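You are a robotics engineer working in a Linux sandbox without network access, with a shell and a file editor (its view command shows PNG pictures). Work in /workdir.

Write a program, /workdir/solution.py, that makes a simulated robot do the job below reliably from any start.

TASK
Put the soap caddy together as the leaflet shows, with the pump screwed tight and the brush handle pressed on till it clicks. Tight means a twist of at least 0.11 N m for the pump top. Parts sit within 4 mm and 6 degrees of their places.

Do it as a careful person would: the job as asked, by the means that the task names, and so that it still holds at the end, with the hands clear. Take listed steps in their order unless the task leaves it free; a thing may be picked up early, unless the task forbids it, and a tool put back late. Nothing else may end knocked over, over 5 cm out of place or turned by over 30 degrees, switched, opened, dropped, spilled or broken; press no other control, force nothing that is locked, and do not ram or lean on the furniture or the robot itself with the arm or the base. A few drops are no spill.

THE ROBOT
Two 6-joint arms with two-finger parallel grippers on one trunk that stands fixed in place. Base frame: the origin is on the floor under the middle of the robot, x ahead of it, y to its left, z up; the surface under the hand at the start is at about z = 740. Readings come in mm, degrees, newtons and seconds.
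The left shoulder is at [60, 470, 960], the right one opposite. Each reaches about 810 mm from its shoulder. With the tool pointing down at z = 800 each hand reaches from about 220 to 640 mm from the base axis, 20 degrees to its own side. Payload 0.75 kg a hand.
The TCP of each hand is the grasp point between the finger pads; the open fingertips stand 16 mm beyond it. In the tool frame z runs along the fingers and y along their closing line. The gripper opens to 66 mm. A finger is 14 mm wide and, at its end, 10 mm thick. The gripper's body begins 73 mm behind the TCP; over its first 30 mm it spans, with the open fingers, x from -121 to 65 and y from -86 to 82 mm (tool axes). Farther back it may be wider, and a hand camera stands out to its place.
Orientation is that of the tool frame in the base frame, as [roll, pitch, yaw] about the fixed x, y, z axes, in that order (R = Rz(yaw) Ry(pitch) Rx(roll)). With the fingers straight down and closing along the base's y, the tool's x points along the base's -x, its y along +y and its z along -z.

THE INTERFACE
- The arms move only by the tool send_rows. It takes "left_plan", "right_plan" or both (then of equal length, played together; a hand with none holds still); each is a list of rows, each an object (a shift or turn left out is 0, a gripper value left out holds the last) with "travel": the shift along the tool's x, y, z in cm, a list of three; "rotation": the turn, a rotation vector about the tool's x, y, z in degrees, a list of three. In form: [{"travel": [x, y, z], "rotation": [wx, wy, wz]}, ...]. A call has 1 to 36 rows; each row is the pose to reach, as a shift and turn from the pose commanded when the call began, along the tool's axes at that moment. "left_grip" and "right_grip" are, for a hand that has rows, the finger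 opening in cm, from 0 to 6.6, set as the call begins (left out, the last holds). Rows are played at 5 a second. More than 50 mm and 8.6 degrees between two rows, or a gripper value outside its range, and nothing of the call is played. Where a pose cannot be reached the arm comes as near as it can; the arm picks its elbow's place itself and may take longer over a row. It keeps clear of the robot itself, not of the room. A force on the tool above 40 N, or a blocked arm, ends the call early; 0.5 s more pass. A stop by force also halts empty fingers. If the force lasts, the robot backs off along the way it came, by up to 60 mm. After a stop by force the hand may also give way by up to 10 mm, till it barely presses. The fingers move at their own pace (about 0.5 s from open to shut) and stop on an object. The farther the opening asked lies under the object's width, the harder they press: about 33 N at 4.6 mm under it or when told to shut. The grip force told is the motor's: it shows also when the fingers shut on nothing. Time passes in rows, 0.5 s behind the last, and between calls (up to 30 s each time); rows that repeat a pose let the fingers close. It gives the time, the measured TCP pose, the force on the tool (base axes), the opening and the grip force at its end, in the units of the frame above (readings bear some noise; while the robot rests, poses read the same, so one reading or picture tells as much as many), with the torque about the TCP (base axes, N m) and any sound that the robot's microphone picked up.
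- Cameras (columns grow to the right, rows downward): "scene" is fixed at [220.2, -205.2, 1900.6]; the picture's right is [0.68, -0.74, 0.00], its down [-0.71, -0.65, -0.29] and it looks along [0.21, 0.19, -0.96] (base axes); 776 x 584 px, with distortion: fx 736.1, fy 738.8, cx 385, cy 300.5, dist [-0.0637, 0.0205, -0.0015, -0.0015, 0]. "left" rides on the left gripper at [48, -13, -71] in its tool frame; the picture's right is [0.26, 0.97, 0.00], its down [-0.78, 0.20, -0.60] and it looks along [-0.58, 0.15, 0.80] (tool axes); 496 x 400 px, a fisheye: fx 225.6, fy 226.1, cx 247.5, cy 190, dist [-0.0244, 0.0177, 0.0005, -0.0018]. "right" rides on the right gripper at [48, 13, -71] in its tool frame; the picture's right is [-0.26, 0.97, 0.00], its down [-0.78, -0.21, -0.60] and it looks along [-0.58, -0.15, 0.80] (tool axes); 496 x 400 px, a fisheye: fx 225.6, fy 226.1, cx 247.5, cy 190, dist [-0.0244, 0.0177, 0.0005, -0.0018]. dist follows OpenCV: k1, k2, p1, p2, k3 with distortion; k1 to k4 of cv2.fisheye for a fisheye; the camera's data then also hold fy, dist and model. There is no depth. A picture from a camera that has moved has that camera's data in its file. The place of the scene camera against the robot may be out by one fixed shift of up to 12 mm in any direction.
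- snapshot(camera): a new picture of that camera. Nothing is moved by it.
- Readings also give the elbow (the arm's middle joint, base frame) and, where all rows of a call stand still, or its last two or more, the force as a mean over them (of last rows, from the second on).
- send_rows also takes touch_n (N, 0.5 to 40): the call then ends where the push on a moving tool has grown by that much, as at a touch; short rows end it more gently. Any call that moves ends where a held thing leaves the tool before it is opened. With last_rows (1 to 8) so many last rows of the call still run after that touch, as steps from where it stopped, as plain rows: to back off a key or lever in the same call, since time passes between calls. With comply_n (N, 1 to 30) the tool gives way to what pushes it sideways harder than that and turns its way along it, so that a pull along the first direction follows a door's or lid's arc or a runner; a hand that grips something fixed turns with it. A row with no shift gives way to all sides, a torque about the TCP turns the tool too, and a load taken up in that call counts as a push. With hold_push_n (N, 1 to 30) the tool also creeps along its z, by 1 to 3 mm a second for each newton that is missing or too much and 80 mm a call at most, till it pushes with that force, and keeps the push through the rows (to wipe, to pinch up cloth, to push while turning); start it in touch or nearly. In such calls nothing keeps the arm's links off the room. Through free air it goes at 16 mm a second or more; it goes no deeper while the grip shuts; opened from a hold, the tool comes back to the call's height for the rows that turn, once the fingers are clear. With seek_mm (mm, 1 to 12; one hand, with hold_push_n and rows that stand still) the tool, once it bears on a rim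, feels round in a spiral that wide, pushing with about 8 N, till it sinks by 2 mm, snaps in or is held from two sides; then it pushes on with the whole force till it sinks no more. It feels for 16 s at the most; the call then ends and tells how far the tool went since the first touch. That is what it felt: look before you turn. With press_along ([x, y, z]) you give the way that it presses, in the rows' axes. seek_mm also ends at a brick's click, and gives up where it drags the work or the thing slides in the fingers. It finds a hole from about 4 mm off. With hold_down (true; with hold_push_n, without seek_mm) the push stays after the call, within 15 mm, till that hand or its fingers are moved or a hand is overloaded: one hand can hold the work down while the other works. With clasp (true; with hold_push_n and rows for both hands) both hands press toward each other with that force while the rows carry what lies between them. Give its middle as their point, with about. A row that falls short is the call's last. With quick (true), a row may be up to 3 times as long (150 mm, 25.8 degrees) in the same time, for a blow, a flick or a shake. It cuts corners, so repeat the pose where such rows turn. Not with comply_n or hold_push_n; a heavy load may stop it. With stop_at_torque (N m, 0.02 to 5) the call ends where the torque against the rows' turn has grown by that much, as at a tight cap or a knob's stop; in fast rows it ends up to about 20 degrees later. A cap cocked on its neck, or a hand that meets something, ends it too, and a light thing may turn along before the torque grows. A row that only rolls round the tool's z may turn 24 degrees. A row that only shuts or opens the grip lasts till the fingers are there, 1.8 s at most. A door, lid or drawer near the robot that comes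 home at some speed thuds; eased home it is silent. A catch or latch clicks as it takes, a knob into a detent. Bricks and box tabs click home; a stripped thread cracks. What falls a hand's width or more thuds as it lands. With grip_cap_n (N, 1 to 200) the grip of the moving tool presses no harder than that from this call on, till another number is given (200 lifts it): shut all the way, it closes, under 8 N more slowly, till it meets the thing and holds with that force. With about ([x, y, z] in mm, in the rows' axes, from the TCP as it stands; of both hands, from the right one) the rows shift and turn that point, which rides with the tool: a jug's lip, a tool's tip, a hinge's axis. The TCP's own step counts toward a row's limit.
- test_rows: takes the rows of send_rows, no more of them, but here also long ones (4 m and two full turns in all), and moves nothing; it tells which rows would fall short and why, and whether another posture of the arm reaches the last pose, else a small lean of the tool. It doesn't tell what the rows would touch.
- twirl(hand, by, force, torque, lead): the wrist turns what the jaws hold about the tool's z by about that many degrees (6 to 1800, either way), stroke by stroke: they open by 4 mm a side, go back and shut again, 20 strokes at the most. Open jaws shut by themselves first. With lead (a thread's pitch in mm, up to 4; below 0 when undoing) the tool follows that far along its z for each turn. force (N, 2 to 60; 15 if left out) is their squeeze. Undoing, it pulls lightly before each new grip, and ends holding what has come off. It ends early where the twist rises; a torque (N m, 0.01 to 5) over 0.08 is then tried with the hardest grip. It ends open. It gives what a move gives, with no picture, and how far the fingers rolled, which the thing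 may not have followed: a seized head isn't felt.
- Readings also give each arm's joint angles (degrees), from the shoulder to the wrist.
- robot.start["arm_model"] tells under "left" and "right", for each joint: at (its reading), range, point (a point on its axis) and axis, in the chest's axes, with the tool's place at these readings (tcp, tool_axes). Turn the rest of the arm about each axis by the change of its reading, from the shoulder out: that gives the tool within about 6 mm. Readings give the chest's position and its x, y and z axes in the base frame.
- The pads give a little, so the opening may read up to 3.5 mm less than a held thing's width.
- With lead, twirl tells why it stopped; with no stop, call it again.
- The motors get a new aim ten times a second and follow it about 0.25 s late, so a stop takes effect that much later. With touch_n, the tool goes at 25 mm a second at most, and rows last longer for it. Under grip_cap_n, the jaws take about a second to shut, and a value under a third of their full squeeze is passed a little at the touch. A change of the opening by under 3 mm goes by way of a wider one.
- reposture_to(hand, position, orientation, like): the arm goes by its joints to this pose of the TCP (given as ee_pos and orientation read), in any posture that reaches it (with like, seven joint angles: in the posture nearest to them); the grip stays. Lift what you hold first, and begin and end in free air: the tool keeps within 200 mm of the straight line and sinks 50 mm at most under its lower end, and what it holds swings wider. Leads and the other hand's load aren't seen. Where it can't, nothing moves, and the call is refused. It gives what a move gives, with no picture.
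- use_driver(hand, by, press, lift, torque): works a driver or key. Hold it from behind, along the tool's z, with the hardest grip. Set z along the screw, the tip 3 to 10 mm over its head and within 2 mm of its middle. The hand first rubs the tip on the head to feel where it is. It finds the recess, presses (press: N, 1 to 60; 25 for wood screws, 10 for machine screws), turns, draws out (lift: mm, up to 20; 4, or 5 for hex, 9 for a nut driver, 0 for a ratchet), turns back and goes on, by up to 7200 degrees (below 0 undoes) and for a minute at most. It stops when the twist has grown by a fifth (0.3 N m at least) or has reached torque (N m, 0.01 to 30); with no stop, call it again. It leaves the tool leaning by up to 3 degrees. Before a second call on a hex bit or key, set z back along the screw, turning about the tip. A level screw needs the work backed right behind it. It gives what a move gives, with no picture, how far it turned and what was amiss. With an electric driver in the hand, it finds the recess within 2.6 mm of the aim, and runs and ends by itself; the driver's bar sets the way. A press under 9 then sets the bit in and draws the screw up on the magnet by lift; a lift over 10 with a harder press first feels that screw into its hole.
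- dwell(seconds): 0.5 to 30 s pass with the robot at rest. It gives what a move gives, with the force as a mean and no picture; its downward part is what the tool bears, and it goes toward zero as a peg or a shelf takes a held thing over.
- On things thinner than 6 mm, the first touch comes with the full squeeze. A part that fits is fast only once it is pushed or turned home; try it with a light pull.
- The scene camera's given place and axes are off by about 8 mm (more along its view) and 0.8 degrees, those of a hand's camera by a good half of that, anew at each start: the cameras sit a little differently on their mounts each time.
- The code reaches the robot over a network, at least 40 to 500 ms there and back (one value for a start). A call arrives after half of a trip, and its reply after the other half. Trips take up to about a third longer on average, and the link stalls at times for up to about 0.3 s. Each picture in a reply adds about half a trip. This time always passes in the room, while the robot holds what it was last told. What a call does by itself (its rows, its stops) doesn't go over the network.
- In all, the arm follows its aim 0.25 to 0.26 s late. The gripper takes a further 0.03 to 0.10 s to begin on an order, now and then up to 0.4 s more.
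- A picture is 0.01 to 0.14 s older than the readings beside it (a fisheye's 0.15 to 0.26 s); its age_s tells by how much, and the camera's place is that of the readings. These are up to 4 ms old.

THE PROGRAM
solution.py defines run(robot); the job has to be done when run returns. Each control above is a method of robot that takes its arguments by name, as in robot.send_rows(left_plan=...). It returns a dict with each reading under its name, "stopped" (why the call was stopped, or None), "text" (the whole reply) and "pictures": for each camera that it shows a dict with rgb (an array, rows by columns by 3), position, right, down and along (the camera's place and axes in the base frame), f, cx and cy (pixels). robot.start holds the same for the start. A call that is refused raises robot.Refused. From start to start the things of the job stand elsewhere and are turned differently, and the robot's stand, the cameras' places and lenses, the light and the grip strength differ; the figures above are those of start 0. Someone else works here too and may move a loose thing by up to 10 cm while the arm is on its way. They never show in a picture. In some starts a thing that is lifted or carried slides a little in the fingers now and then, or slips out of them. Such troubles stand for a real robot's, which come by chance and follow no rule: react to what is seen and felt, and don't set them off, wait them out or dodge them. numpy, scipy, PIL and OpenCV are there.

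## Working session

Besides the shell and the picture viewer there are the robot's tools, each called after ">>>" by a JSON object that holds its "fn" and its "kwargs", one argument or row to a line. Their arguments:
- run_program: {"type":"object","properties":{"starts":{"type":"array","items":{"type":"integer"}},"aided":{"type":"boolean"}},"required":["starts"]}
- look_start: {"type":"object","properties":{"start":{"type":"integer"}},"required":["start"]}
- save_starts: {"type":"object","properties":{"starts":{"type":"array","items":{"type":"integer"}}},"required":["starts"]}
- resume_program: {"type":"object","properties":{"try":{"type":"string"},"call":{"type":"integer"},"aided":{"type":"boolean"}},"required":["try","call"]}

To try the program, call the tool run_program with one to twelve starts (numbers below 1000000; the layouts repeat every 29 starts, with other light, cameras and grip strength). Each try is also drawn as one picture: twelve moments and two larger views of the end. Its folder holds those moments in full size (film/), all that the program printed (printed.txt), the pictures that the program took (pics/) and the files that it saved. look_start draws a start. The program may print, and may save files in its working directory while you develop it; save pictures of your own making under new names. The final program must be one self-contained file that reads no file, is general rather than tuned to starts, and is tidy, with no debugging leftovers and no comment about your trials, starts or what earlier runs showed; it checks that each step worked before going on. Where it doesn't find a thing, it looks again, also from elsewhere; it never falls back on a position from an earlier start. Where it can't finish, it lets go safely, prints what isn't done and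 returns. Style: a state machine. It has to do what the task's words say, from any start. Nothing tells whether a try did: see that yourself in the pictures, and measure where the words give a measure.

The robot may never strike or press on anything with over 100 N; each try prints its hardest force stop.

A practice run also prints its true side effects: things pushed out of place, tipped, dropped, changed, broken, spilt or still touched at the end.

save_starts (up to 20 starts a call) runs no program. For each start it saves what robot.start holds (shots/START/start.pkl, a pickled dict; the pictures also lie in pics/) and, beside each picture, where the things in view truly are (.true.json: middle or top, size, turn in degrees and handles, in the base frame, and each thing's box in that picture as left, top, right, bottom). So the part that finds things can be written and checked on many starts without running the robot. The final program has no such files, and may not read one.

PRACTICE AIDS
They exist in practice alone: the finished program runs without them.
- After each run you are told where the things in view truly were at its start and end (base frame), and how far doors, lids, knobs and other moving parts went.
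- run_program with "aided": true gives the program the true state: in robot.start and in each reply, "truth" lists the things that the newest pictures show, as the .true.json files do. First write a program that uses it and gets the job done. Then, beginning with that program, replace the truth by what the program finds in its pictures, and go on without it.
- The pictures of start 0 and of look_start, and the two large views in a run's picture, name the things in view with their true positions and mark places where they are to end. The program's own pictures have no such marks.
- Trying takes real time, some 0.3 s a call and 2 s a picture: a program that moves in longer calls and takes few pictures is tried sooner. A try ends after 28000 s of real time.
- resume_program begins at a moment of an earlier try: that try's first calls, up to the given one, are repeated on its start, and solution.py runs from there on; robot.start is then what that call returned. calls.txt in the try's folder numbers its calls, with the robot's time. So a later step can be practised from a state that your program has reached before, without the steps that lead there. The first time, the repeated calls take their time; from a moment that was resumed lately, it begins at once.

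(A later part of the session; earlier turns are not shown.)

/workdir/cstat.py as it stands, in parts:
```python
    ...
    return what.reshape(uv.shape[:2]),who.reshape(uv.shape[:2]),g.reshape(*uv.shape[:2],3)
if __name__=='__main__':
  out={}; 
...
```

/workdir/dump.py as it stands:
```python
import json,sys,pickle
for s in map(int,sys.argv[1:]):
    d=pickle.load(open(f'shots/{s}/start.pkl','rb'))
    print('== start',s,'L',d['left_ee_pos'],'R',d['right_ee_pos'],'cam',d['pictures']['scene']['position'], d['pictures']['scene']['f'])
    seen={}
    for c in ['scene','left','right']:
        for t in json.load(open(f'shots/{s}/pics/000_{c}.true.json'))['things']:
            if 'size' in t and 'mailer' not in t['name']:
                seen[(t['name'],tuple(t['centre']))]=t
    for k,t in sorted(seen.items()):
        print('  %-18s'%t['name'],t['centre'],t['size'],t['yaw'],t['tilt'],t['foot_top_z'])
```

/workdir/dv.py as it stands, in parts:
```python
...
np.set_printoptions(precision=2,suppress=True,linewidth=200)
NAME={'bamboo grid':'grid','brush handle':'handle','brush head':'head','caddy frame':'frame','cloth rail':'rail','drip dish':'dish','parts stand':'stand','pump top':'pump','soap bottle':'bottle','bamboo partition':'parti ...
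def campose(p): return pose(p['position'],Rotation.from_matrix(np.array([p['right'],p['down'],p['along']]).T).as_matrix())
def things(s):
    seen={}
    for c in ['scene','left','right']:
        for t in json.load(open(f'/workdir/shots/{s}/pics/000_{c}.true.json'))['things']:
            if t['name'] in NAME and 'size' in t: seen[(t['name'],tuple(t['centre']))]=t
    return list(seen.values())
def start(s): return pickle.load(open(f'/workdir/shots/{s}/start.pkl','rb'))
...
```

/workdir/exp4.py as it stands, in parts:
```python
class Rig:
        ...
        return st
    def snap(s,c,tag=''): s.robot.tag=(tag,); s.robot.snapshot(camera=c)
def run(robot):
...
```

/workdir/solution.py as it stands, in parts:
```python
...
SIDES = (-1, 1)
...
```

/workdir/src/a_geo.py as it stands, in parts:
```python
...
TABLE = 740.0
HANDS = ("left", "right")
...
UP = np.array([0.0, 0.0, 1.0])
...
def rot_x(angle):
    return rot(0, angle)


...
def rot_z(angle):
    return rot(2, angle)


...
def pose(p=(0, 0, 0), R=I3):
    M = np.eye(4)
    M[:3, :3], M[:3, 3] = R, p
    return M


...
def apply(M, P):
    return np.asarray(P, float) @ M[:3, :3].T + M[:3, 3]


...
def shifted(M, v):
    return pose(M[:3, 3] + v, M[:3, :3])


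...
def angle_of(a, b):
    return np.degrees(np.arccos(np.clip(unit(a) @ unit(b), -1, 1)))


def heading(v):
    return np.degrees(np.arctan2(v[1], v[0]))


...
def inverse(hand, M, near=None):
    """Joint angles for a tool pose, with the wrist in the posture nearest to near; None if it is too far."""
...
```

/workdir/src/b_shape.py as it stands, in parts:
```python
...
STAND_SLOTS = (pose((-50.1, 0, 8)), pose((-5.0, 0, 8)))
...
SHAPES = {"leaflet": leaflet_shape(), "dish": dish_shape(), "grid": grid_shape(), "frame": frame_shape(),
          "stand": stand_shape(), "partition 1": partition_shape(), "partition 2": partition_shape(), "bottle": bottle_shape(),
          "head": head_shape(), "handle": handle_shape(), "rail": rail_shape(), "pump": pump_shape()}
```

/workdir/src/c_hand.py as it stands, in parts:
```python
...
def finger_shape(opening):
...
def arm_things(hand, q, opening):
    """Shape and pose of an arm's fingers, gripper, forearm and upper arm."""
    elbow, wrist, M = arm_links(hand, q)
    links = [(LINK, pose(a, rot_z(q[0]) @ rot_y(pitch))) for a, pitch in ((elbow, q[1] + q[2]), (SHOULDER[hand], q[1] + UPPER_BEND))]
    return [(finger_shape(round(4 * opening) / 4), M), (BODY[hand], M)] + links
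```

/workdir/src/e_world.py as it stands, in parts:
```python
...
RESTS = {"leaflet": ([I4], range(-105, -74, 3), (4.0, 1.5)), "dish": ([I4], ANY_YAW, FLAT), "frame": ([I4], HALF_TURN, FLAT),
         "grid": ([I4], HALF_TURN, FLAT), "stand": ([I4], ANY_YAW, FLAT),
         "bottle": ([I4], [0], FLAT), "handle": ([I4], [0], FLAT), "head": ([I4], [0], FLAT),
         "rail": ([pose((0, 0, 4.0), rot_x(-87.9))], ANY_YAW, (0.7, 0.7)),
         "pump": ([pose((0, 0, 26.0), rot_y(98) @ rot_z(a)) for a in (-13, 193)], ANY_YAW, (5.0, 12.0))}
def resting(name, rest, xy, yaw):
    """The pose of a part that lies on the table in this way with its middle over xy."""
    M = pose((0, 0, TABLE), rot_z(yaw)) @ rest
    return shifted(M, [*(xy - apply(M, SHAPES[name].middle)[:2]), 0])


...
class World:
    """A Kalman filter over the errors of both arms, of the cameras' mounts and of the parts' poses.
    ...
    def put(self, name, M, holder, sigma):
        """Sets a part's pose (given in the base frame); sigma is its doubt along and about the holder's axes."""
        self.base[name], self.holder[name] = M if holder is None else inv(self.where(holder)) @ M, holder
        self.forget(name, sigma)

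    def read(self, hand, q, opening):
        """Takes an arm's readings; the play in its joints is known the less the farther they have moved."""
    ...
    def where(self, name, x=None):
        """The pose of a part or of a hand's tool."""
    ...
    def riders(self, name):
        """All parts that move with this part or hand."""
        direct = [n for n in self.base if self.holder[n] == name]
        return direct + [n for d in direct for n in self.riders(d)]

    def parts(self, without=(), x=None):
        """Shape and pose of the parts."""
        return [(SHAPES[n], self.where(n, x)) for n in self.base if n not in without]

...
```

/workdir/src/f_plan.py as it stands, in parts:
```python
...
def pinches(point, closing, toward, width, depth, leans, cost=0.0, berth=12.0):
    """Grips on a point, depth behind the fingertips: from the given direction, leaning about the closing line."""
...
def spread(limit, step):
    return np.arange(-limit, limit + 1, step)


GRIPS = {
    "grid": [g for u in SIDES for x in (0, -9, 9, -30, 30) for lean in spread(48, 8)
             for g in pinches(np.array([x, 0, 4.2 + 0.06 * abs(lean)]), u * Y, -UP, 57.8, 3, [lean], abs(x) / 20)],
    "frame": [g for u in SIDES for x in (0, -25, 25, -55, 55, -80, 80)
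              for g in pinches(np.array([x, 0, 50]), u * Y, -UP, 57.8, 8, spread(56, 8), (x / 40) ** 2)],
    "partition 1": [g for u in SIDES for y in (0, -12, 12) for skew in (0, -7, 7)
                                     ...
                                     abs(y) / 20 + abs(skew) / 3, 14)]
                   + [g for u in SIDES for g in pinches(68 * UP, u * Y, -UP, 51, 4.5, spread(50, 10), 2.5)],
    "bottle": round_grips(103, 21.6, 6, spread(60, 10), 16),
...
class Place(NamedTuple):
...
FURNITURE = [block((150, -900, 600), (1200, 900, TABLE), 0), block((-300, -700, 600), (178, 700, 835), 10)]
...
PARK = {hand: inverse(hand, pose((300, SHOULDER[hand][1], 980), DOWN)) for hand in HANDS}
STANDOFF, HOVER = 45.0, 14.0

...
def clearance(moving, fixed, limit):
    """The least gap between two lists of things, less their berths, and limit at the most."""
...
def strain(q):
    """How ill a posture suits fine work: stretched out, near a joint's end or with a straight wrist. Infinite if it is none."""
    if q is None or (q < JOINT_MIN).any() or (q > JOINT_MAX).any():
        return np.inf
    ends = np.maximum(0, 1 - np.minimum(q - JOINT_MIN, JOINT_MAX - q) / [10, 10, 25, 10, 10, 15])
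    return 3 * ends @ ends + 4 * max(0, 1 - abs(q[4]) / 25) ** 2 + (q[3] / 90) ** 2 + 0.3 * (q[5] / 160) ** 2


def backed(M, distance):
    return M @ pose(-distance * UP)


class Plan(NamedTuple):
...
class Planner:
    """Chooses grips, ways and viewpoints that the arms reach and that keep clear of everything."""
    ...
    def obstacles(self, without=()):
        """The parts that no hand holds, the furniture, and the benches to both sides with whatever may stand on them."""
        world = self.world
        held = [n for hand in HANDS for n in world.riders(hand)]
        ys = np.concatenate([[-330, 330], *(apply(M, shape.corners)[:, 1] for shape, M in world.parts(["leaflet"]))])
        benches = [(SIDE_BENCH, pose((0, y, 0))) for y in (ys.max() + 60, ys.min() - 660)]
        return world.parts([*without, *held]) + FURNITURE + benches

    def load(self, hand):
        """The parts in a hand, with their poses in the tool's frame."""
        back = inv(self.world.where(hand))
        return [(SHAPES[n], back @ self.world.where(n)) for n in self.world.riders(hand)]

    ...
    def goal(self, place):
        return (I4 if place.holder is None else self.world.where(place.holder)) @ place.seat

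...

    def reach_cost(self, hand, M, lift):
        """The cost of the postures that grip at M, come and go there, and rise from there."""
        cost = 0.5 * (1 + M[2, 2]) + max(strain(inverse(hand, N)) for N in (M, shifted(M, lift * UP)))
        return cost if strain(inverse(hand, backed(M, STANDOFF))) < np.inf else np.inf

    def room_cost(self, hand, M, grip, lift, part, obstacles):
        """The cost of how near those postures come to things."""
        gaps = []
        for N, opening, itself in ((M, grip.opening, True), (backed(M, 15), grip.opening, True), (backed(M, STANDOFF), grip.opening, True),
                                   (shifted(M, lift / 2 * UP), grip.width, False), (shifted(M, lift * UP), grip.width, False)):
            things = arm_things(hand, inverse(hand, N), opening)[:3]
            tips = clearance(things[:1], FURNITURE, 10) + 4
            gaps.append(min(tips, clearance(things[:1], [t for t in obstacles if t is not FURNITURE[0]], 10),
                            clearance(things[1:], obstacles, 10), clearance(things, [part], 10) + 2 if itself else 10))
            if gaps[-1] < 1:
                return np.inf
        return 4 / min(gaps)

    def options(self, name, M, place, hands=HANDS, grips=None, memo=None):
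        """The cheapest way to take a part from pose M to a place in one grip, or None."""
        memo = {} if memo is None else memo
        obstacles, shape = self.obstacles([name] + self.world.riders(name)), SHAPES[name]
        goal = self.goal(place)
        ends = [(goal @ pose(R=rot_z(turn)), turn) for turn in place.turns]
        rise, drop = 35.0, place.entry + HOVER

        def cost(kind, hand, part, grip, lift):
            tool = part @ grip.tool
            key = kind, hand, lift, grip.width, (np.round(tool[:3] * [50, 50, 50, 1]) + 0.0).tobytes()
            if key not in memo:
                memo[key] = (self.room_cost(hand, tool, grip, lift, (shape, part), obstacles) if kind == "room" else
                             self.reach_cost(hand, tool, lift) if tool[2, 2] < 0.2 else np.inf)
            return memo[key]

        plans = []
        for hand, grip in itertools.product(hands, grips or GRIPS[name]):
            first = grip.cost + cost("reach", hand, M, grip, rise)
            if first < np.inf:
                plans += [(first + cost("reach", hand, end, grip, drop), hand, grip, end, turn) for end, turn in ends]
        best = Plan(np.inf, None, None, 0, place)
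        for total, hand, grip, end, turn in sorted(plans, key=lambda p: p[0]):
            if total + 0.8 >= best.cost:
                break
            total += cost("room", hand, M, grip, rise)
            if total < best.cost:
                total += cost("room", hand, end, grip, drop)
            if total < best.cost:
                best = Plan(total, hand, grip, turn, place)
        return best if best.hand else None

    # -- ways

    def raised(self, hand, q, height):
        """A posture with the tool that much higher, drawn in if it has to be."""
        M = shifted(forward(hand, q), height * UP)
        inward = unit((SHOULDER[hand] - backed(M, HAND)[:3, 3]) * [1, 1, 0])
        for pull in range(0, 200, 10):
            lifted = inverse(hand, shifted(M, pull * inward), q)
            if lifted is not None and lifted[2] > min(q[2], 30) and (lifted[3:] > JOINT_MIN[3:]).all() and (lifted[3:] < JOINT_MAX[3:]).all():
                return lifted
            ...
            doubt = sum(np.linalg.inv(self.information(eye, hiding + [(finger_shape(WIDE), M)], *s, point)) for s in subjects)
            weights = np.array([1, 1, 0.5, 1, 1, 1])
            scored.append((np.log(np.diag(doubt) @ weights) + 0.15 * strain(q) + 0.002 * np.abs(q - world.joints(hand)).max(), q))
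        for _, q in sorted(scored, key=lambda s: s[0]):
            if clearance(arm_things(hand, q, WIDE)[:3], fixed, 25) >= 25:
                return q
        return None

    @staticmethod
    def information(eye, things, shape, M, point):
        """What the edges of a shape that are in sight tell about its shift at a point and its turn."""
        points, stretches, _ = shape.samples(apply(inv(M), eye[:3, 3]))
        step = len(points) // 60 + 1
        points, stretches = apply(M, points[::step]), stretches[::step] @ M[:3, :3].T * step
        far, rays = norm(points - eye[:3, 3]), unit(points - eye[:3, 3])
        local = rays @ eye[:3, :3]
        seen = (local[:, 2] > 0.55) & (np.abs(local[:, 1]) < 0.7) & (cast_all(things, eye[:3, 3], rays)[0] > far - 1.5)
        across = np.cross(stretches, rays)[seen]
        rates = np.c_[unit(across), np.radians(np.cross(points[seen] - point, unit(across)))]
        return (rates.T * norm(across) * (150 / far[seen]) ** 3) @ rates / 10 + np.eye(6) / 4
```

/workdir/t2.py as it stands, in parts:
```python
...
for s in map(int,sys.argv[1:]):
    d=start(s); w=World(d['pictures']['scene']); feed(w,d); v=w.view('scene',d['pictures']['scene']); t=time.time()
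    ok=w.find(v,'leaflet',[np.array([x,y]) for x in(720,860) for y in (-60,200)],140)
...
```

```bash
cd /workdir && cat > tp.py <<'E'
from dv import *
LEAF={0:(703,81),1:(615,170),2:(696,145),3:(685,103),4:(690,150),5:(710,92),6:(743,102),7:(701,55),8:(720,100),9:(666,63),10:(709,-39),11:(687,8),12:(731,44),13:(692,-81),14:(707,-65),15:(629,-57),16:(656,3),17:(679,-13),18:(705,50),19:(684,7),20:(739,141),21:(757,-138),22:(653,82),23:(657,2),24:(641,161),25:(608,95),26:(661,94),27:(705,-2),28:(716,36)}
def world(s,rng):
    d=start(s); w=World(d['pictures']['scene'])
    for h in HANDS: w.read(h,PARK[h],66)
    T=things(s)+(things(s+29) if s<11 else []); P=[t for t in T if NAME[t['name']]=='partition']
    w.put('leaflet',pose((*LEAF[s],740),rot_z(-90)),None,[1]*6)
    for t in T:
        n=NAME[t['name']]
        if n=='partition': continue
        M=resting(n,RESTS[n][0][rng.integers(len(RESTS[n][0]))],np.array(t['centre'][:2]),t['yaw'] if n!='pump' else rng.uniform(0,360))
        if n=='pump' and t['centre'][2]>762: M[2,3]+=8
        w.put(n,M,None,[1]*6)
    if 'stand' not in w.base:
        c=np.mean([t['centre'] for t in P],0)[:2]; R=rot_z(P[0]['yaw']); w.put('stand',pose((*(c+27.5*R[:2,0]),740),R),None,[1]*6)
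    for i,sl in enumerate(STAND_SLOTS): w.put(f'partition {i+1}',w.where('stand')@sl,'stand',[1]*6)
    return w
def desc(p,w,n):
    if p is None: return 'NONE'
    M=w.where(n)@p.grip.tool
    return f'{p.hand[0]}{p.cost:.1f}/{angle_of(M[:3,2],-UP):.0f}'
if __name__=='__main__':
  for s in map(int,sys.argv[1:]):
    rng=np.random.default_rng(s); w=world(s,rng); pl=Planner(w); o=[]; t=time.time()
    miss=[n for n in SHAPES if n not in w.base]
    if w.where('pump')[2,3]>770: keep=w.where('pump'); del w.base['pump']
    for n,place in PLACES.items():
        if n not in w.base:
            if n=='pump': w.put(n,resting(n,RESTS[n][0][0],keep[:2,3],rng.uniform(0,360)),None,[1]*6)
            else: o.append(n+' ?'); continue
        if place.holder not in w.base: continue
        p=pl.options(n,w.where(n),place); o.append(f'{n[:4]} {desc(p,w,n)}')
        w.put(n,pl.goal(place),place.holder,[1]*6)
    print(s,' | '.join(o),f'{time.time()-t:.0f}s',miss or '',flush=True)
E
export OMP_NUM_THREADS=1 OPENBLAS_NUM_THREADS=1; (python tp.py $(seq 0 14) > /tmp/a.txt 2>&1 &  python tp.py $(seq 15 28) > /tmp/b.txt 2>&1; wait); cat /tmp/a.txt /tmp/b.txt
```

```text
Traceback (most recent call last):
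  File "/workdir/tp.py", line 1, in <module>
    from dv import *
  File "/workdir/dv.py", line 14, in <module>
    from g_arm import *
  File "/workdir/src/g_arm.py", line 1, in <module>
    from f_plan import *
  File "/workdir/src/f_plan.py", line 82, in <module>
    FURNITURE = [block((150, -900, 600), (1200, 900, TABLE), 0), block((-300, -700, 600), (178, 700, 835), 10)]
                 ~~~~~^^^^^^^^^^^^^^^^^^^^^^^^^^^^^^^^^^^^^^^^^
  File "/workdir/src/f_plan.py", line 78, in block
    s.done().points = s.corners
                      ^^^^^^^^^
AttributeError: 'Shape' object has no attribute 'corners'
Traceback (most recent call last):
  File "/workdir/tp.py", line 1, in <module>
    from dv import *
  File "/workdir/dv.py", line 14, in <module>
    from g_arm import *
  File "/workdir/src/g_arm.py", line 1, in <module>
    from f_plan import *
  File "/workdir/src/f_plan.py", line 82, in <module>
    FURNITURE = [block((150, -900, 600), (1200, 900, TABLE), 0), block((-300, -700, 600), (178, 700, 835), 10)]
                 ~~~~~^^^^^^^^^^^^^^^^^^^^^^^^^^^^^^^^^^^^^^^^^
  File "/workdir/src/f_plan.py", line 78, in block
    s.done().points = s.corners
                      ^^^^^^^^^
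AttributeError: 'Shape' object has no attribute 'corners'
```

```bash
cd /workdir && sed -i 's/    s.done().points = s.corners/    s.points = s.done().corners/' src/f_plan.py; export OMP_NUM_THREADS=1 OPENBLAS_NUM_THREADS=1; (python tp.py $(seq 0 14) > /tmp/a.txt 2>&1 &  python tp.py $(seq 15 28) > /tmp/b.txt 2>&1; wait); cat /tmp/a.txt /tmp/b.txt
```

```text
0 grid r5.2/24 | fram l1.4/0 | part r1.6/30 | part r1.2/20 | bott r1.7/30 | pump NONE | head r2.5/10 | hand r1.9/30 | rail l3.6/8 8s 
1 grid l3.7/24 | fram l1.3/0 | part r5.7/40 | part r1.4/30 | bott l1.7/30 | pump l3.4/28 | head r3.0/10 | hand r1.2/0 | rail l4.2/35 11s 
2 grid l3.4/8 | fram l1.3/0 | part NONE | part r6.1/50 | bott l1.8/40 | pump r5.0/37 | head r2.5/10 | hand l1.9/30 | rail l3.5/8 11s 
3 grid NONE | fram l1.4/0 | part r5.5/41 | part r1.7/30 | bott r1.8/40 | pump r3.8/37 | head r2.5/10 | hand r1.3/0 | rail l3.6/8 7s 
4 grid r3.3/8 | fram l1.5/16 | part r0.9/0 | part r0.9/0 | bott r1.1/10 | pump l2.1/13 | head r2.4/10 | hand r1.3/0 | rail NONE 10s 
5 grid NONE | fram l1.4/0 | part r3.1/40 | part r1.1/20 | bott r1.8/40 | pump NONE | head r2.5/10 | hand r1.2/0 | rail l3.6/8 8s 
6 grid NONE | fram l1.5/8 | part r5.4/40 | part r1.8/30 | bott l1.7/30 | pump l1.9/28 | head r2.5/10 | hand r4.9/50 | rail l3.6/8 5s 
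7 grid l3.5/16 | fram l1.5/16 | part r7.9/50 | part r1.8/40 | bott l1.5/30 | pump r2.2/18 | head r2.5/10 | hand l2.0/30 | rail l3.6/8 8s 
8 grid l3.1/8 | fram l1.4/0 | part r6.3/40 | part r3.6/40 | bott l1.2/10 | pump l2.1/25 | head r2.7/10 | hand l1.2/10 | rail l4.3/35 11s 
9 grid l3.1/8 | fram l1.3/0 | part r3.9/31 | part r1.3/20 | bott r1.4/30 | pump r2.9/31 | head r2.5/10 | hand l1.5/10 | rail l4.2/35 12s 
10 grid NONE | fram l1.3/8 | part r1.1/20 | part r1.1/20 | bott r1.3/10 | pump r3.6/33 | head r2.5/10 | hand r1.2/0 | rail l3.5/8 10s 
11 grid NONE | fram l1.4/0 | part r5.0/40 | part r1.1/20 | bott r1.8/40 | pump l5.3/42 | head r2.5/10 | hand r1.2/0 | rail l3.6/8 9s 
12 grid NONE | fram l1.4/16 | part r5.4/40 | part r1.4/30 | bott l1.5/30 | pump r1.5/25 | head r2.5/10 | hand r1.4/10 | rail l3.6/8 7s 
13 grid r3.5/16 | fram l1.8/32 | part r1.0/10 | part r1.0/10 | bott r1.1/10 | pump r2.4/29 | head r2.5/0 | hand r1.2/0 | rail l5.9/36 9s 
14 grid r3.7/24 | fram l1.6/24 | part r1.1/20 | part r1.1/20 | bott r1.1/0 | pump r1.6/22 | head r2.5/10 | hand r1.2/0 | rail NONE 10s 
15 grid l3.6/8 | fram l1.4/0 | part r1.0/10 | part r0.9/0 | bott r1.4/20 | pump NONE | head r2.5/10 | hand r1.7/20 | rail l4.8/36 16s 
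16 grid NONE | fram l1.4/0 | part r1.1/20 | part r1.0/10 | bott r1.4/20 | pump l2.6/31 | head r2.5/10 | hand r1.2/0 | rail l3.7/8 13s 
17 grid r4.0/24 | fram l1.3/0 | part r5.4/50 | part r2.2/40 | bott r1.4/20 | pump l1.8/25 | head r2.5/10 | hand r1.6/10 | rail l3.8/8 9s 
18 grid r3.5/8 | fram l1.3/0 | part r1.1/20 | part r1.1/20 | bott r1.3/20 | pump l2.6/49 | head r2.5/10 | hand r1.3/0 | rail l3.4/8 9s 
19 grid l3.3/8 | fram l1.4/8 | part NONE | part r2.6/50 | bott l1.3/20 | pump l1.9/25 | head r2.5/10 | hand r1.6/20 | rail l3.6/8 8s 
20 grid NONE | fram l1.5/8 | part r2.9/50 | part r1.8/40 | bott r1.8/40 | pump r1.7/18 | head r2.5/10 | hand r1.5/0 | rail l3.7/8 7s 
21 grid NONE | fram NONE | part r2.4/40 | part r1.5/30 | bott r1.3/10 | pump r1.9/22 | head r2.4/10 | hand r1.4/0 | rail NONE 8s 
22 grid l4.3/24 | fram l1.3/0 | part r1.0/10 | part r1.0/10 | bott r1.3/10 | pump l1.8/25 | head r2.5/10 | hand r1.2/0 | rail NONE 10s 
23 grid r3.5/16 | fram l1.4/0 | part r1.0/10 | part r1.0/10 | bott r1.2/10 | pump NONE | head r2.5/10 | hand r1.2/0 | rail NONE 11s 
24 grid l3.3/8 | fram l1.3/0 | part r5.0/40 | part r1.4/30 | bott l1.7/30 | pump r1.7/22 | head r2.5/10 | hand r1.4/10 | rail l3.6/8 11s 
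25 grid l3.3/8 | fram l1.4/0 | part r3.1/40 | part r1.1/20 | bott l1.8/40 | pump l10.9/33 | head r2.5/10 | hand r1.2/0 | rail l3.7/8 11s 
26 grid NONE | fram l1.4/0 | part r6.0/41 | part r1.3/30 | bott l1.7/30 | pump l2.0/28 | head r2.5/10 | hand r1.3/0 | rail l4.2/35 11s 
27 grid l4.2/24 | fram NONE | part r1.3/20 | part r1.1/20 | bott r1.6/30 | pump r1.6/18 | head r2.5/10 | hand r1.2/0 | rail l3.7/8 10s 
28 grid NONE | fram l1.3/0 | part r5.5/41 | part r1.3/30 | bott r1.8/40 | pump NONE | head r2.6/10 | hand r1.2/0 | rail l3.5/8 8s 
```

```bash
cd /workdir && cat > tp2.py <<'E'
from tp import *
s=int(sys.argv[1]); name=sys.argv[2]; w=world(s,np.random.default_rng(s)); pl=Planner(w)
if w.where('pump')[2,3]>770: del w.base['pump']
for n,place in PLACES.items():
    if n==name: break
    w.put(n,pl.goal(place),place.holder,[1]*6)
M=w.where(name); goal=pl.goal(place); print(M[:3,3],heading(M[:3,0]),goal[:3,3],heading(goal[:3,0]))
names=[n for n in w.base if n!=name]+['table','platform','bench','bench']; obs=pl.obstacles([name]); out=[]
def why(hand,T,g,lift):
    o={}
    for k,(N,op) in enumerate(((T,g.opening),(backed(T,15),g.opening),(backed(T,45),g.opening),(shifted(T,lift/2*UP),g.width),(shifted(T,lift*UP),g.width))):
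        for j,t in enumerate(arm_things(hand,inverse(hand,N),op)[:3]):
            for n,ob in zip(names,obs):
                c=clearance([t],[ob],10)
                if c<3 and not(n=='table' and j==0 and c>-2): o[n,j]=min(o.get((n,j),99),round(c,1))
    return {k:float(v) for k,v in o.items()}
for hand in HANDS:
    for g in GRIPS[name]:
        a=pl.reach_cost(hand,M@g.tool,35)
        for t in place.turns:
            E=goal@pose(R=rot_z(t))@g.tool; b=pl.reach_cost(hand,E,place.entry+HOVER)
            if a+b<np.inf and E[2,2]<.2 and (M@g.tool)[2,2]<.2: out.append((a+b+g.cost,hand,g,E))
for c,hand,g,E in sorted(out,key=lambda o:o[0])[:int(sys.argv[3])]:
    T=M@g.tool; print(f'{c:.1f}',hand,g.tool[:3,3].round(),T[:3,2].round(2),f'x{T[2,0]:.2f}',why(hand,T,g,35),why(hand,E,g,place.entry+HOVER))
E
python tp2.py 3 grid 8; python tp2.py 21 frame 6;  python tp2.py 27 frame 4; python tp2.py 14 rail 6; python tp2.py 2 'partition 1' 6
```

```text
[547.  68. 740.] -94.0 [393.11  53.49 748.  ] -92.0
1.7 left [-10.   0.  16.] [-0.04 -0.53 -0.85] x0.53 {('frame', 1): -9.9} {('dish', 0): 0.1}
1.8 left [-4.  0. 19.] [-0.04 -0.53 -0.85] x-0.53 {} {('dish', 0): 0.4}
1.9 left [-19.   0.  16.] [-0.04 -0.53 -0.85] x0.53 {('frame', 1): -11.9} {('dish', 0): -1.5}
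1.9 left [-13.   0.  19.] [-0.04 -0.53 -0.85] x-0.53 {('frame', 1): -2.0} {('dish', 0): -1.0}
2.0 left [-11.   0.  15.] [-0.04 -0.64 -0.77] x0.64 {('frame', 1): -15.4} {('dish', 0): 0.0, ('rail', 1): 2.2}
2.0 left [-6.  0. 19.] [-0.04 -0.64 -0.77] x-0.64 {('frame', 1): -9.5} {('dish', 0): 0.6}
2.2 left [-20.   0.  15.] [-0.04 -0.64 -0.77] x0.64 {('frame', 1): -15.4} {('dish', 0): -1.8, ('rail', 1): -0.3}
2.3 left [-15.   0.  19.] [-0.04 -0.64 -0.77] x-0.64 {('frame', 1): -15.2} {('dish', 0): -1.4}
[679. 212. 740.] -139.0 [408.1 -81.  756. ] -90.0
[619. 169. 740.] -104.0 [359.11   4.49 756.  ] -92.0
[379.27 189.75 744.  ] -101.0 [411.2 -97.  748. ] -90.0
2.1 left [ -0. -11. 135.] [-0.03 -0.34 -0.94] x-0.34 {} {('frame', 1): -10.1, ('bottle', 1): -7.0, ('pump', 1): -13.1, ('partition 1', 1): -8.0, ('platform', 1): -2.8, ('platform', 2): -18.2}
2.3 left [ -0. -10. 137.] [-0.19 -0.31 -0.93] x-0.34 {} {('frame', 1): -0.4, ('bottle', 1): -3.3, ('pump', 1): -16.3, ('partition 1', 1): 0.9}
2.5 left [-36. -10. 137.] [-0.13  0.03 -0.99] x0.00 {} {('bottle', 0): 2.7, ('pump', 0): -1.5, ('pump', 1): -9.5}
2.5 left [ -3. -10. 137.] [-0.22 -0.54 -0.81] x-0.57 {} {('bottle', 0): -2.2, ('pump', 0): -6.9, ('frame', 1): -8.9, ('bottle', 1): -8.9, ('pump', 1): -22.9, ('partition 1', 1): -1.2}
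2.6 left [ -3. -10. 135.] [-0.08 -0.57 -0.82] x-0.57 {} {('bottle', 0): -8.4, ('pump', 0): -4.5, ('frame', 1): -19.2, ('bottle', 1): -16.1, ('pump', 1): -21.9, ('partition 1', 1): -9.8, ('platform', 2): -14.9, ('platform', 1): -2.8}
2.6 left [-20. -11. 135.] [-0.03 -0.34 -0.94] x-0.34 {} {('bottle', 0): -8.4, ('pump', 0): -7.1, ('frame', 1): -10.4, ('bottle', 1): -6.3, ('pump', 1): -13.9, ('partition 1', 1): -2.1, ('platform', 1): -2.8, ('platform', 2): -17.4}
[629.98 -19.01 748.  ] -108.0 [373.73 126.16 756.  ] -95.0
5.2 left [  0. -21.  63.] [ 0.82 -0.27 -0.5 ] x0.87 {('frame', 1): -10.5} {('frame', 0): -2.5, ('platform', 1): -49.1}
5.3 left [  0. -18.  69.] [ 0.82 -0.27 -0.5 ] x-0.87 {} {('frame', 0): -0.1}
5.5 left [  0. -19.  68.] [ 0.89 -0.29 -0.34] x-0.94 {} {('frame', 0): -2.4, ('platform', 1): -3.6, ('platform', 2): -0.9}
6.3 left [  0. -21.  62.] [ 0.89 -0.29 -0.34] x0.94 {('dish', 1): -12.8, ('table', 1): -16.3, ('grid', 1): -0.9, ('frame', 1): -8.1} {('frame', 0): -3.2, ('table', 1): -8.3, ('platform', 1): -68.1, ('platform', 2): -7.0}
6.6 left [ -1. -18.  69.] [ 0.8  -0.33 -0.5 ] x-0.86 {} {('frame', 0): -1.8}
7.0 left [ -1. -19.  68.] [ 0.88 -0.33 -0.34] x-0.93 {} {('frame', 0): -3.1, ('platform', 1): -3.3, ('platform', 2): -0.9}
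```

```bash
cd /workdir && df -h . | tail -1; python - <<'E'
p='/workdir/src/f_plan.py'; s=open(p).read()
s=s.replace('''    "frame": [g for u in SIDES for x in (0, -25, 25, -55, 55, -80, 80)
              for g in pinches(np.array([x, 0, 50]), u * Y, -UP, 57.8, 8, spread(56, 8), (x / 40) ** 2)],''','''    "frame": [g for u in SIDES for x in (0, -25, 25, -55, 55, -80, 80) for skew in (0, -9, 9)
              for g in pinches(np.array([x, 0, 50]), u * rot_x(skew) @ Y, rot_x(skew) @ -UP, 57.8, 6, spread(56, 8),
                               (x / 40) ** 2 + abs(skew) / 4)],''')
s=s.replace('''+ [g for u in SIDES for g in pinches(68 * UP, u * Y, -UP, 51, 4.5, spread(50, 10), 2.5)],''','''+ [g for u in SIDES for skew in (0, -7, 7)
                      for g in pinches(68.5 * UP, u * rot_x(skew) @ Y, rot_x(skew) @ -UP, 51, 4.5, spread(70, 10), 2.5 + abs(skew) / 4)],''')
a=s.index("            things = arm_things(hand, inverse(hand, N), opening)[:3]"); b=s.index("            if gaps[-1] < 1:")
s=s[:a]+'''            things = arm_things(hand, inverse(hand, N), opening)[:3]
            things[0] = things[0][0], shifted(N, 3 * UP)  # fingertips may touch what the part stands on
            gaps.append(min(clearance(things, obstacles, 10), clearance(things, [part], 10) + 2 if itself else 10))
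'''+s[b:]
s=s.replace("def options(self, name, M, place, hands=HANDS, grips=None, memo=None):","def direct(self, name, M, place, memo=None):").replace("itertools.product(hands, grips or GRIPS[name])","itertools.product(HANDS, GRIPS[name])")
s=s.replace('''    # -- ways
''','''    def detour(self, name, place, area):
        """The first leg of a way by a free spot on the table, within area (two corners); None if there is none."""
        world, shape, memo = self.world, SHAPES[name], {}
        others, plans = self.obstacles([name])[:-4], []
        rest = max(RESTS[name][0], key=lambda r: r[2, :3] @ world.where(name)[2, :3])
        for _ in range(3000):
            seat = resting(name, rest, world.random.uniform(*area), world.random.uniform(0, 360))
            corners = apply(seat, shape.corners)[:, :2]
            if (corners < area[0]).any() or (corners > area[1]).any() or clearance([(shape, seat)], others, 25) < 25:
                continue
            first = self.direct(name, world.where(name), Place(None, seat, 0, (0,)), memo)
            second = first and self.direct(name, seat, place, memo)
            plans.append((first.cost + second.cost, first) if second else (np.inf, None))
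            if min(p[0] for p in plans) < 3.5 + len(plans) / 4 or len(plans) > 80:
                break
        return min(plans, key=lambda p: p[0], default=(0, None))[1]

    # -- ways
''')
open(p,'w').write(s)
s=open('/workdir/tp.py').read()
s=s.replace("pl.options","pl.direct").replace("""o.append(f'{n[:4]} {desc(p,w,n)}')""","""o.append(f'{n[:4]} {desc(p,w,n)}')
        if p is None and n in RESTS: p=pl.detour(n,place,area); o[-1]+=' '+desc(p,w,n)+(' '+desc(pl.direct(n,p.place.seat,place),w,n) if p else '')""")
s=s.replace("    miss=","    c=np.vstack([apply(M,sh.corners)[:,:2] for sh,M in w.parts(['leaflet'])]); area=c.min(0),c.max(0)\n    miss=")
open('/workdir/tp.py','w').write(s)
import pickle,numpy as np
D=pickle.load(open('/workdir/runs/007_start1/log.pkl','rb'))
p=[e for e in D['log'] if e['name']=='snapshot'][1]['r']; print({k:v for k,v in p['pictures']['left'].items() if k!='rgb'}, p.keys(), p['text'])
E
export OMP_NUM_THREADS=1 OPENBLAS_NUM_THREADS=1; (python tp.py $(seq 0 14) > /tmp/a.txt 2>&1 &  python tp.py $(seq 15 28) > /tmp/b.txt 2>&1; wait); cat /tmp/a.txt /tmp/b.txt
```

```text
/dev/vda        252G  1.8G   80G   3% /
{'position': array([ 405.8,  170.6, 1007.1]), 'right': array([-0.9409,  0.1797, -0.287 ]), 'down': array([0.0566, 0.9191, 0.39  ]), 'along': array([ 0.3338,  0.3507, -0.875 ]), 'f': 225.6, 'cx': 247.5, 'cy': 190.0, 'fy': 226.1, 'dist': array([-0.0244,  0.0177,  0.0005, -0.0018]), 'model': 'fisheye', 'age_s': 0.201} dict_keys(['stopped', 'text', 'taken', 'truth', 'pictures']) taken
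0 grid l3.1/32 | fram l1.4/0 | part r1.7/30 | part r1.2/20 | bott r1.4/30 | pump NONE l5.4/33 l1.8/8 | head r1.7/5 | hand r1.5/30 | rail l4.2/8 16s 
1 grid l2.5/24 | fram l1.4/8 | part r5.1/40 | part r1.4/30 | bott l1.5/30 | pump l3.7/28 | head r2.0/10 | hand r1.0/0 | rail l4.7/35 12s 
2 grid l2.0/16 | fram l1.4/0 | part l7.4/60 | part r5.4/40 | bott l1.7/40 | pump r5.8/37 | head r1.7/5 | hand l1.5/30 | rail l4.2/8 9s 
3 grid l4.1/32 | fram l1.4/8 | part r5.4/41 | part r1.8/30 | bott r1.6/40 | pump NONE r6.0/32 r1.6/18 | head r1.7/5 | hand r1.0/0 | rail l4.3/8 11s 
4 grid r1.9/8 | fram l1.6/16 | part r0.9/0 | part r0.9/0 | bott r1.0/0 | pump l2.1/13 | head r1.7/5 | hand r1.0/0 | rail NONE l1.9/2 l8.7/36 46s 
5 grid NONE r5.8/40 r2.3/16 | fram l1.4/8 | part r3.1/40 | part r1.1/20 | bott r1.6/30 | pump NONE NONE | head r1.7/5 | hand r1.0/0 | rail l4.2/8 18s 
6 grid NONE NONE | fram l1.5/8 | part l4.7/50 | part r1.7/30 | bott l1.6/30 | pump l1.9/28 | head r1.9/10 | hand r4.6/50 | rail l4.2/8 10s 
7 grid l2.0/16 | fram l1.5/16 | part r7.5/41 | part r1.7/40 | bott l1.4/30 | pump r2.2/18 | head r1.7/5 | hand l1.5/30 | rail l4.3/8 7s 
8 grid l1.7/8 | fram l1.4/8 | part r5.4/40 | part r3.6/40 | bott l1.0/10 | pump l2.2/25 | head r2.1/10 | hand l1.0/0 | rail l4.7/35 11s 
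9 grid l1.8/8 | fram l1.4/8 | part r3.9/31 | part r1.4/20 | bott r1.3/30 | pump r3.0/31 | head r1.7/5 | hand l1.2/20 | rail l4.7/35 12s 
10 grid NONE NONE | fram l1.4/8 | part r1.1/20 | part r1.1/20 | bott r1.0/10 | pump r3.8/33 | head r1.7/5 | hand r1.0/0 | rail l4.1/8 13s 
11 grid r6.0/40 | fram l1.4/8 | part r4.7/30 | part r1.2/20 | bott r1.7/40 | pump r5.6/47 | head r1.7/5 | hand r1.0/0 | rail l4.3/8 10s 
12 grid r7.6/40 | fram l1.5/16 | part r4.9/40 | part r1.4/30 | bott l1.3/30 | pump r1.7/25 | head r1.7/5 | hand r1.1/10 | rail l4.3/8 8s 
13 grid r2.0/16 | fram l1.8/32 | part r1.0/10 | part r1.0/10 | bott r1.0/0 | pump r2.4/15 | head r1.6/0 | hand r1.0/0 | rail l7.6/36 9s 
14 grid r2.5/24 | fram l1.6/24 | part r1.1/20 | part r1.1/20 | bott r1.0/0 | pump r1.6/22 | head r1.7/5 | hand r1.0/0 | rail NONE NONE 73s 
15 grid l2.2/8 | fram l1.4/8 | part r1.0/10 | part r0.9/0 | bott r1.1/20 | pump NONE r1.7/15 r1.7/22 | head r1.7/5 | hand r1.3/20 | rail l5.5/36 15s 
16 grid l2.9/32 | fram l1.4/0 | part r1.1/20 | part r1.0/10 | bott r1.2/20 | pump l2.6/31 | head r1.7/5 | hand r1.0/0 | rail l4.4/8 11s 
17 grid r2.5/16 | fram l1.4/0 | part r4.6/50 | part r2.2/40 | bott r1.2/20 | pump l2.0/25 | head r1.7/5 | hand r1.1/10 | rail l4.4/8 12s 
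18 grid r2.1/8 | fram l1.4/0 | part r1.1/20 | part r1.1/20 | bott r1.2/20 | pump l2.7/40 | head r1.7/5 | hand r1.0/0 | rail l4.1/8 12s 
19 grid l1.9/8 | fram l1.4/8 | part NONE | part r2.4/50 | bott l1.1/20 | pump l2.1/25 | head r1.7/5 | hand r1.2/20 | rail l4.2/8 9s 
20 grid NONE NONE | fram l1.5/8 | part r2.8/50 | part r1.7/40 | bott r1.6/40 | pump r1.7/18 | head r1.7/5 | hand r1.1/10 | rail l4.4/8 9s 
21 grid NONE r6.1/40 r3.0/32 | fram l8.1/33 | part r2.3/40 | part r1.5/30 | bott r1.1/10 | pump r1.9/22 | head r1.7/5 | hand r1.1/0 | rail NONE NONE 69s 
22 grid l3.1/24 | fram l1.4/8 | part r1.0/10 | part r1.0/10 | bott r1.1/10 | pump l2.0/25 | head r1.7/5 | hand r1.0/0 | rail NONE l2.5/2 l7.0/36 43s 
23 grid r2.1/16 | fram l1.5/0 | part r1.1/10 | part r1.0/10 | bott r1.0/10 | pump r5.7/22 | head r1.7/5 | hand r1.0/0 | rail NONE l2.2/2 r6.0/35 37s 
24 grid l1.9/8 | fram l1.4/8 | part r4.7/40 | part r1.4/30 | bott l1.5/30 | pump r1.7/22 | head r1.7/5 | hand r1.1/10 | rail l4.2/8 9s 
25 grid l1.9/8 | fram l1.4/8 | part r3.1/40 | part r1.1/20 | bott l1.7/40 | pump l12.1/33 | head r1.7/5 | hand r1.0/0 | rail l4.4/8 10s 
26 grid l3.7/8 | fram l1.4/8 | part l5.8/50 | part r1.3/30 | bott l1.5/30 | pump l2.0/28 | head r1.7/5 | hand r1.0/0 | rail l4.6/35 13s 
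27 grid l3.0/24 | fram l5.7/18 | part r1.4/20 | part r1.1/10 | bott r1.4/20 | pump r1.7/18 | head r1.7/5 | hand r1.0/0 | rail l4.4/8 11s 
28 grid l6.3/40 | fram l1.4/8 | part r5.5/41 | part r1.4/30 | bott r1.6/40 | pump NONE r2.9/30 r2.5/18 | head r1.6/5 | hand r1.0/0 | rail l4.2/8 14s 
```

```bash
cd /workdir && sed -i "s/for j,t in enumerate(arm_things(hand,inverse(hand,N),op)\[:3\]):/for j,t in enumerate(arm_things(hand,inverse(hand,N),op)[:3]):\n            if j==0: t=(t[0],shifted(t[1],3*UP))/; s/if c<3 and not(n=='table' and j==0 and c>-2)/if c<1.5/" tp2.py; for s in 6 10 20; do python tp2.py $s grid 5; done; python tp2.py 19 'partition 1' 8; python dump.py 5 10 | grep -E 'pump|stand|grid|=='
```

```text
[605.  95. 740.] 29.999999999999996 [398.1  93.  748. ] -90.0
[566. -36. 740.] 168.0 [343.1  -39.24 748.  ] -89.0
5.6 left [42.  0. 14.] [ 0.73 -0.15 -0.67] x0.74 {('pump', 0): -4.1, ('dish', 1): -28.8, ('table', 1): -17.2} {('dish', 0): -6.0, ('table', 1): -9.2}
5.7 left [38.  0. 19.] [ 0.73 -0.15 -0.67] x-0.74 {('pump', 0): -3.8} {('dish', 0): -2.2}
6.1 right [41.  0. 15.] [ 0.63 -0.13 -0.77] x0.64 {('pump', 0): -4.8, ('dish', 1): -16.5} {('dish', 0): -2.4}
6.3 right [38.  0. 19.] [ 0.73 -0.15 -0.67] x-0.74 {('pump', 0): -3.8} {('dish', 0): -2.2}
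[607.  46. 740.] -105.00000000000001 [408.1  29.  748. ] -90.0
[618.62 -28.97 748.  ] -93.0 [352.82 137.34 756.  ] -91.0
== start 5 L [337.9, 100.2, 988.3] R [338.1, -245.0, 1064.0] cam [  98.4  -25.5 1796.4] 626.8
  bamboo grid        [561.0, 19.0, 744.0] [200.0, 58.0, 8.0] -104.0 0 [740.0, 748.0]
  pump top           [716.0, -287.0, 756.0] [30.0, 51.0, 102.0] 170.0 99 [730.0, 783.0]
== start 10 L [276.7, 83.6, 1067.5] R [371.0, -189.6, 1012.5] cam [ 305.7  155.4 1710.1] 558.3
  bamboo grid        [566.0, -36.0, 744.0] [200.0, 58.0, 8.0] 168.0 0 [740.0, 748.0]
  parts stand        [623.0, -245.0, 781.0] [140.0, 60.0, 82.0] -85.0 0 [740.0, 822.0]
  pump top           [546.0, 38.0, 752.0] [30.0, 51.0, 102.0] -52.0 83 [726.0, 778.0]
```

```bash
cd /workdir && python - <<'E'
p='/workdir/src/f_plan.py'; s=open(p).read()
s=s.replace("for x in (0, -9, 9, -30, 30) for lean in spread(48, 8)","for x in (0, -8, 8, -14, 14, -35, 35, -60, 60, -85, 85) for lean in spread(48, 8)").replace("3, [lean], abs(x) / 20)]","3, [lean], abs(x) / 30)]")
a=s.index("    def reach_cost"); b=s.index("    # -- ways")
s=s[:a]+'''    @staticmethod
    def reach_cost(hand, M, lift):
        """The cost of the postures that grip at M, come and go there, and rise from there."""
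        cost = 0.5 * (1 + M[2, 2]) + strain(inverse(hand, M)) if M[2, 2] < 0.2 else np.inf
        if cost < np.inf and strain(inverse(hand, backed(M, STANDOFF))) < np.inf:
            return cost + 0.3 * strain(inverse(hand, shifted(M, lift * UP)))
        return np.inf

    @staticmethod
    def room_cost(hand, M, grip, lift, part, obstacles):
        """The cost of how near those postures come to things."""
        least = 10
        for N, lifted in ((M, False), (backed(M, 15), False), (backed(M, STANDOFF), False),
                          (shifted(M, lift / 2 * UP), True), (shifted(M, lift * UP), True)):
            things = arm_things(hand, inverse(hand, N), grip.width if lifted else grip.opening)[:3]
            things[0] = things[0][0], shifted(N, 3 * UP)  # the fingertips may touch what the part stands on
            least = clearance(things, obstacles, least)
            if not lifted:
                least = clearance([(finger_shape(grip.opening), N), things[1]], [part], least - 2) + 2
            if least < 1:
                return np.inf
        return 4 / least

    def costing(self, name):
        """Two functions that give the reach cost and the room cost of a grip on a part at a pose."""
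        obstacles, memo = self.obstacles([name] + self.world.riders(name)), {}

        def cost(room, hand, M, grip, lift):
            tool = M @ grip.tool
            key = room, hand, lift, grip.width, (np.round(tool[:3] * [50, 50, 50, 1]) + 0.0).tobytes()
            if key not in memo:
                memo[key] = self.room_cost(hand, tool, grip, lift, (SHAPES[name], M), obstacles) if room else self.reach_cost(hand, tool, lift)
            return memo[key]

        return functools.partial(cost, False), functools.partial(cost, True)

    def direct(self, name, place):
        """The cheapest way to take a part to a place in one grip, or None."""
        reach, room = self.costing(name)
        M, drop, plans = self.world.where(name), place.entry + HOVER, []
        ends = [(self.goal(place) @ pose(R=rot_z(turn)), turn) for turn in place.turns]
        for hand, grip in itertools.product(HANDS, GRIPS[name]):
            first = grip.cost + reach(hand, M, grip, RISE)
            if first < np.inf:
                plans += [(first + reach(hand, end, grip, drop), hand, grip, end, turn) for end, turn in ends]
        best = Plan(np.inf, None, None, 0, place)
        for cost, hand, grip, end, turn in sorted(plans, key=lambda p: p[0]):
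            if cost + 0.8 >= best.cost:
                break
            cost += room(hand, M, grip, RISE)
            if cost < best.cost:
                cost += room(hand, end, grip, drop)
            if cost < best.cost:
                best = Plan(cost, hand, grip, turn, place)
        return best if best.hand else None

    def detour(self, name, place, area):
        """The first leg of a way by a free spot on the table within area (two corners), at the cost of both legs; or None."""
        world, shape = self.world, SHAPES[name]
        reach, room = self.costing(name)
        rest = max(RESTS[name][0], key=lambda r: r[2, :3] @ world.where(name)[2, :3])
        grips = [g for g in GRIPS[name] if (rest @ g.tool)[2, 2] < -0.5
                 and clearance([(finger_shape(g.opening), shifted(rest @ g.tool, (400, 0, TABLE + 3)))], FURNITURE, 1) >= 1]

        def usable(poses, lift):
            found = []
            for hand in HANDS:
                options = [min(((g.cost + reach(hand, M, g, lift), g, M) for M in poses), key=lambda o: o[0]) for g in grips]
                options = ((c + room(hand, M, g, lift), hand, g) for c, g, M in sorted(options, key=lambda o: o[0]) if c < np.inf)
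                found += itertools.islice((o for o in options if o[0] < np.inf), 20)
            return found

        takes = usable([world.where(name)], RISE)
        gives = usable([self.goal(place) @ pose(R=rot_z(turn)) for turn in place.turns], place.entry + HOVER)
        others, seats = self.obstacles([name])[:-4], []
        for _ in range(4000 if takes and gives else 0):
            seat = resting(name, rest, world.random.uniform(*area), world.random.uniform(0, 360))
            corners = apply(seat, shape.corners)[:, :2]
            if len(seats) < 400 and (corners > area[0]).all() and (corners < area[1]).all() and clearance([(shape, seat)], others, 25) >= 25:
                legs = [sorted(((c + reach(hand, seat, g, RISE), hand, g) for c, hand, g in leg), key=lambda o: o[0]) for leg in (takes, gives)]
                seats.append((legs[0][0][0] + legs[1][0][0], seat, legs))
        best = Plan(np.inf, None, None, 0, None)
        for cost, seat, legs in sorted(seats, key=lambda s: s[0])[:25]:
            if cost + 0.8 < best.cost:
                first, second = (min(((c + room(hand, seat, g, RISE), hand, g) for c, hand, g in leg[:8] if c < np.inf),
                                     key=lambda o: o[0]) for leg in legs)
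                if first[0] + second[0] < best.cost:
                    best = Plan(first[0] + second[0], *first[1:], 0, Place(None, seat, 0, (0,)))
        return best if best.hand else None

'''+s[b:]
s=s.replace("STANDOFF, HOVER = 45.0, 14.0","STANDOFF, RISE, HOVER = 45.0, 35.0, 14.0")
open(p,'w').write(s)
s=open('/workdir/tp.py').read()
s=s.replace("pl.direct(n,w.where(n),place)","pl.direct(n,place)").replace("""        if p is None and n in RESTS: p=pl.detour(n,place,area); o[-1]+=' '+desc(p,w,n)+(' '+desc(pl.direct(n,p.place.seat,place),w,n) if p else '')""","""        if (p is None or p.cost>6) and n in RESTS:
            p=pl.detour(n,place,area); o[-1]+=' '+desc(p,w,n)
            if p: w.put(n,p.place.seat,None,[1]*6); o[-1]+=' '+desc(pl.direct(n,place),w,n)""")
open('/workdir/tp.py','w').write(s)
E
export OMP_NUM_THREADS=1 OPENBLAS_NUM_THREADS=1; (python tp.py 0 4 5 6 10 12 13 14 > /tmp/a.txt 2>&1 &  python tp.py 20 21 22 23 25 28 > /tmp/b.txt 2>&1; wait); cat /tmp/a.txt /tmp/b.txt
```

```text
0 grid l3.1/24 | fram l1.4/0 | part r1.6/30 | part r1.2/20 | bott r1.5/20 | pump NONE l7.8/33 l1.7/18 | head r2.2/5 | hand r1.6/30 | rail l4.3/8 20s 
4 grid r2.0/8 | fram l1.5/16 | part r0.9/0 | part r0.9/0 | bott r1.1/10 | pump l2.2/13 | head r2.1/10 | hand r1.0/0 | rail NONE l7.6/2 r5.4/8 25s 
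5 grid NONE r7.9/32 r2.8/32 | fram l1.4/0 | part r3.6/40 | part r1.1/20 | bott r1.8/30 | pump NONE NONE | head r2.2/5 | hand r1.0/0 | rail l4.3/8 18s 
6 grid NONE NONE | fram l1.5/8 | part r5.0/40 | part r1.7/30 | bott l1.6/30 | pump l2.0/28 | head r2.2/10 | hand r4.9/50 | rail l4.2/8 9s 
10 grid NONE NONE | fram l1.4/8 | part r1.1/20 | part r1.1/20 | bott r1.2/10 | pump r4.0/33 | head r2.2/10 | hand r1.0/0 | rail l4.2/8 16s 
12 grid r8.1/40 r8.3/40 r3.8/32 | fram l1.5/16 | part r5.1/40 | part r1.5/30 | bott l1.5/30 | pump r1.6/25 | head r2.2/10 | hand r1.1/10 | rail l4.3/8 15s 
13 grid r2.1/16 | fram l1.9/32 | part r1.0/10 | part r1.0/10 | bott r1.1/10 | pump r2.5/33 | head r2.0/0 | hand r1.0/0 | rail l7.7/36 l9.4/2 l7.4/36 26s 
14 grid r2.6/24 | fram l1.6/24 | part r1.1/20 | part r1.1/20 | bott r1.1/0 | pump r1.7/22 | head r2.2/10 | hand r1.0/0 | rail NONE NONE 21s 
20 grid NONE NONE | fram l1.5/0 | part r3.0/50 | part r1.9/40 | bott r1.9/40 | pump r1.7/18 | head r2.2/10 | hand r1.1/10 | rail l4.4/8 8s 
21 grid NONE r9.6/40 r3.4/32 | fram l8.5/33 l10.1/33 l1.7/32 | part r2.6/40 | part r1.6/30 | bott r1.3/10 | pump r2.0/22 | head r2.2/10 | hand r1.1/0 | rail NONE NONE 32s 
22 grid l3.2/24 | fram l1.4/0 | part r1.0/10 | part r1.0/10 | bott r1.3/10 | pump l1.9/25 | head r2.2/10 | hand r1.0/0 | rail NONE l8.7/2 l6.7/36 26s 
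23 grid r2.2/16 | fram l1.4/0 | part r1.0/10 | part r1.0/10 | bott r1.2/10 | pump r6.0/22 r6.5/22 r1.8/31 | head r2.2/5 | hand r1.0/0 | rail NONE l9.0/8 r5.8/35 42s 
25 grid l2.0/8 | fram l1.4/8 | part r3.5/40 | part r1.1/20 | bott r1.8/30 | pump l13.0/33 l3.6/20 l2.0/49 | head r2.2/10 | hand r1.0/0 | rail l4.5/8 32s 
28 grid l6.4/40 l6.1/32 l2.0/8 | fram l1.3/0 | part r6.0/41 | part r1.4/30 | bott r1.8/30 | pump NONE r5.6/30 r2.7/38 | head r2.2/5 | hand r1.0/0 | rail l4.2/8 28s 
```

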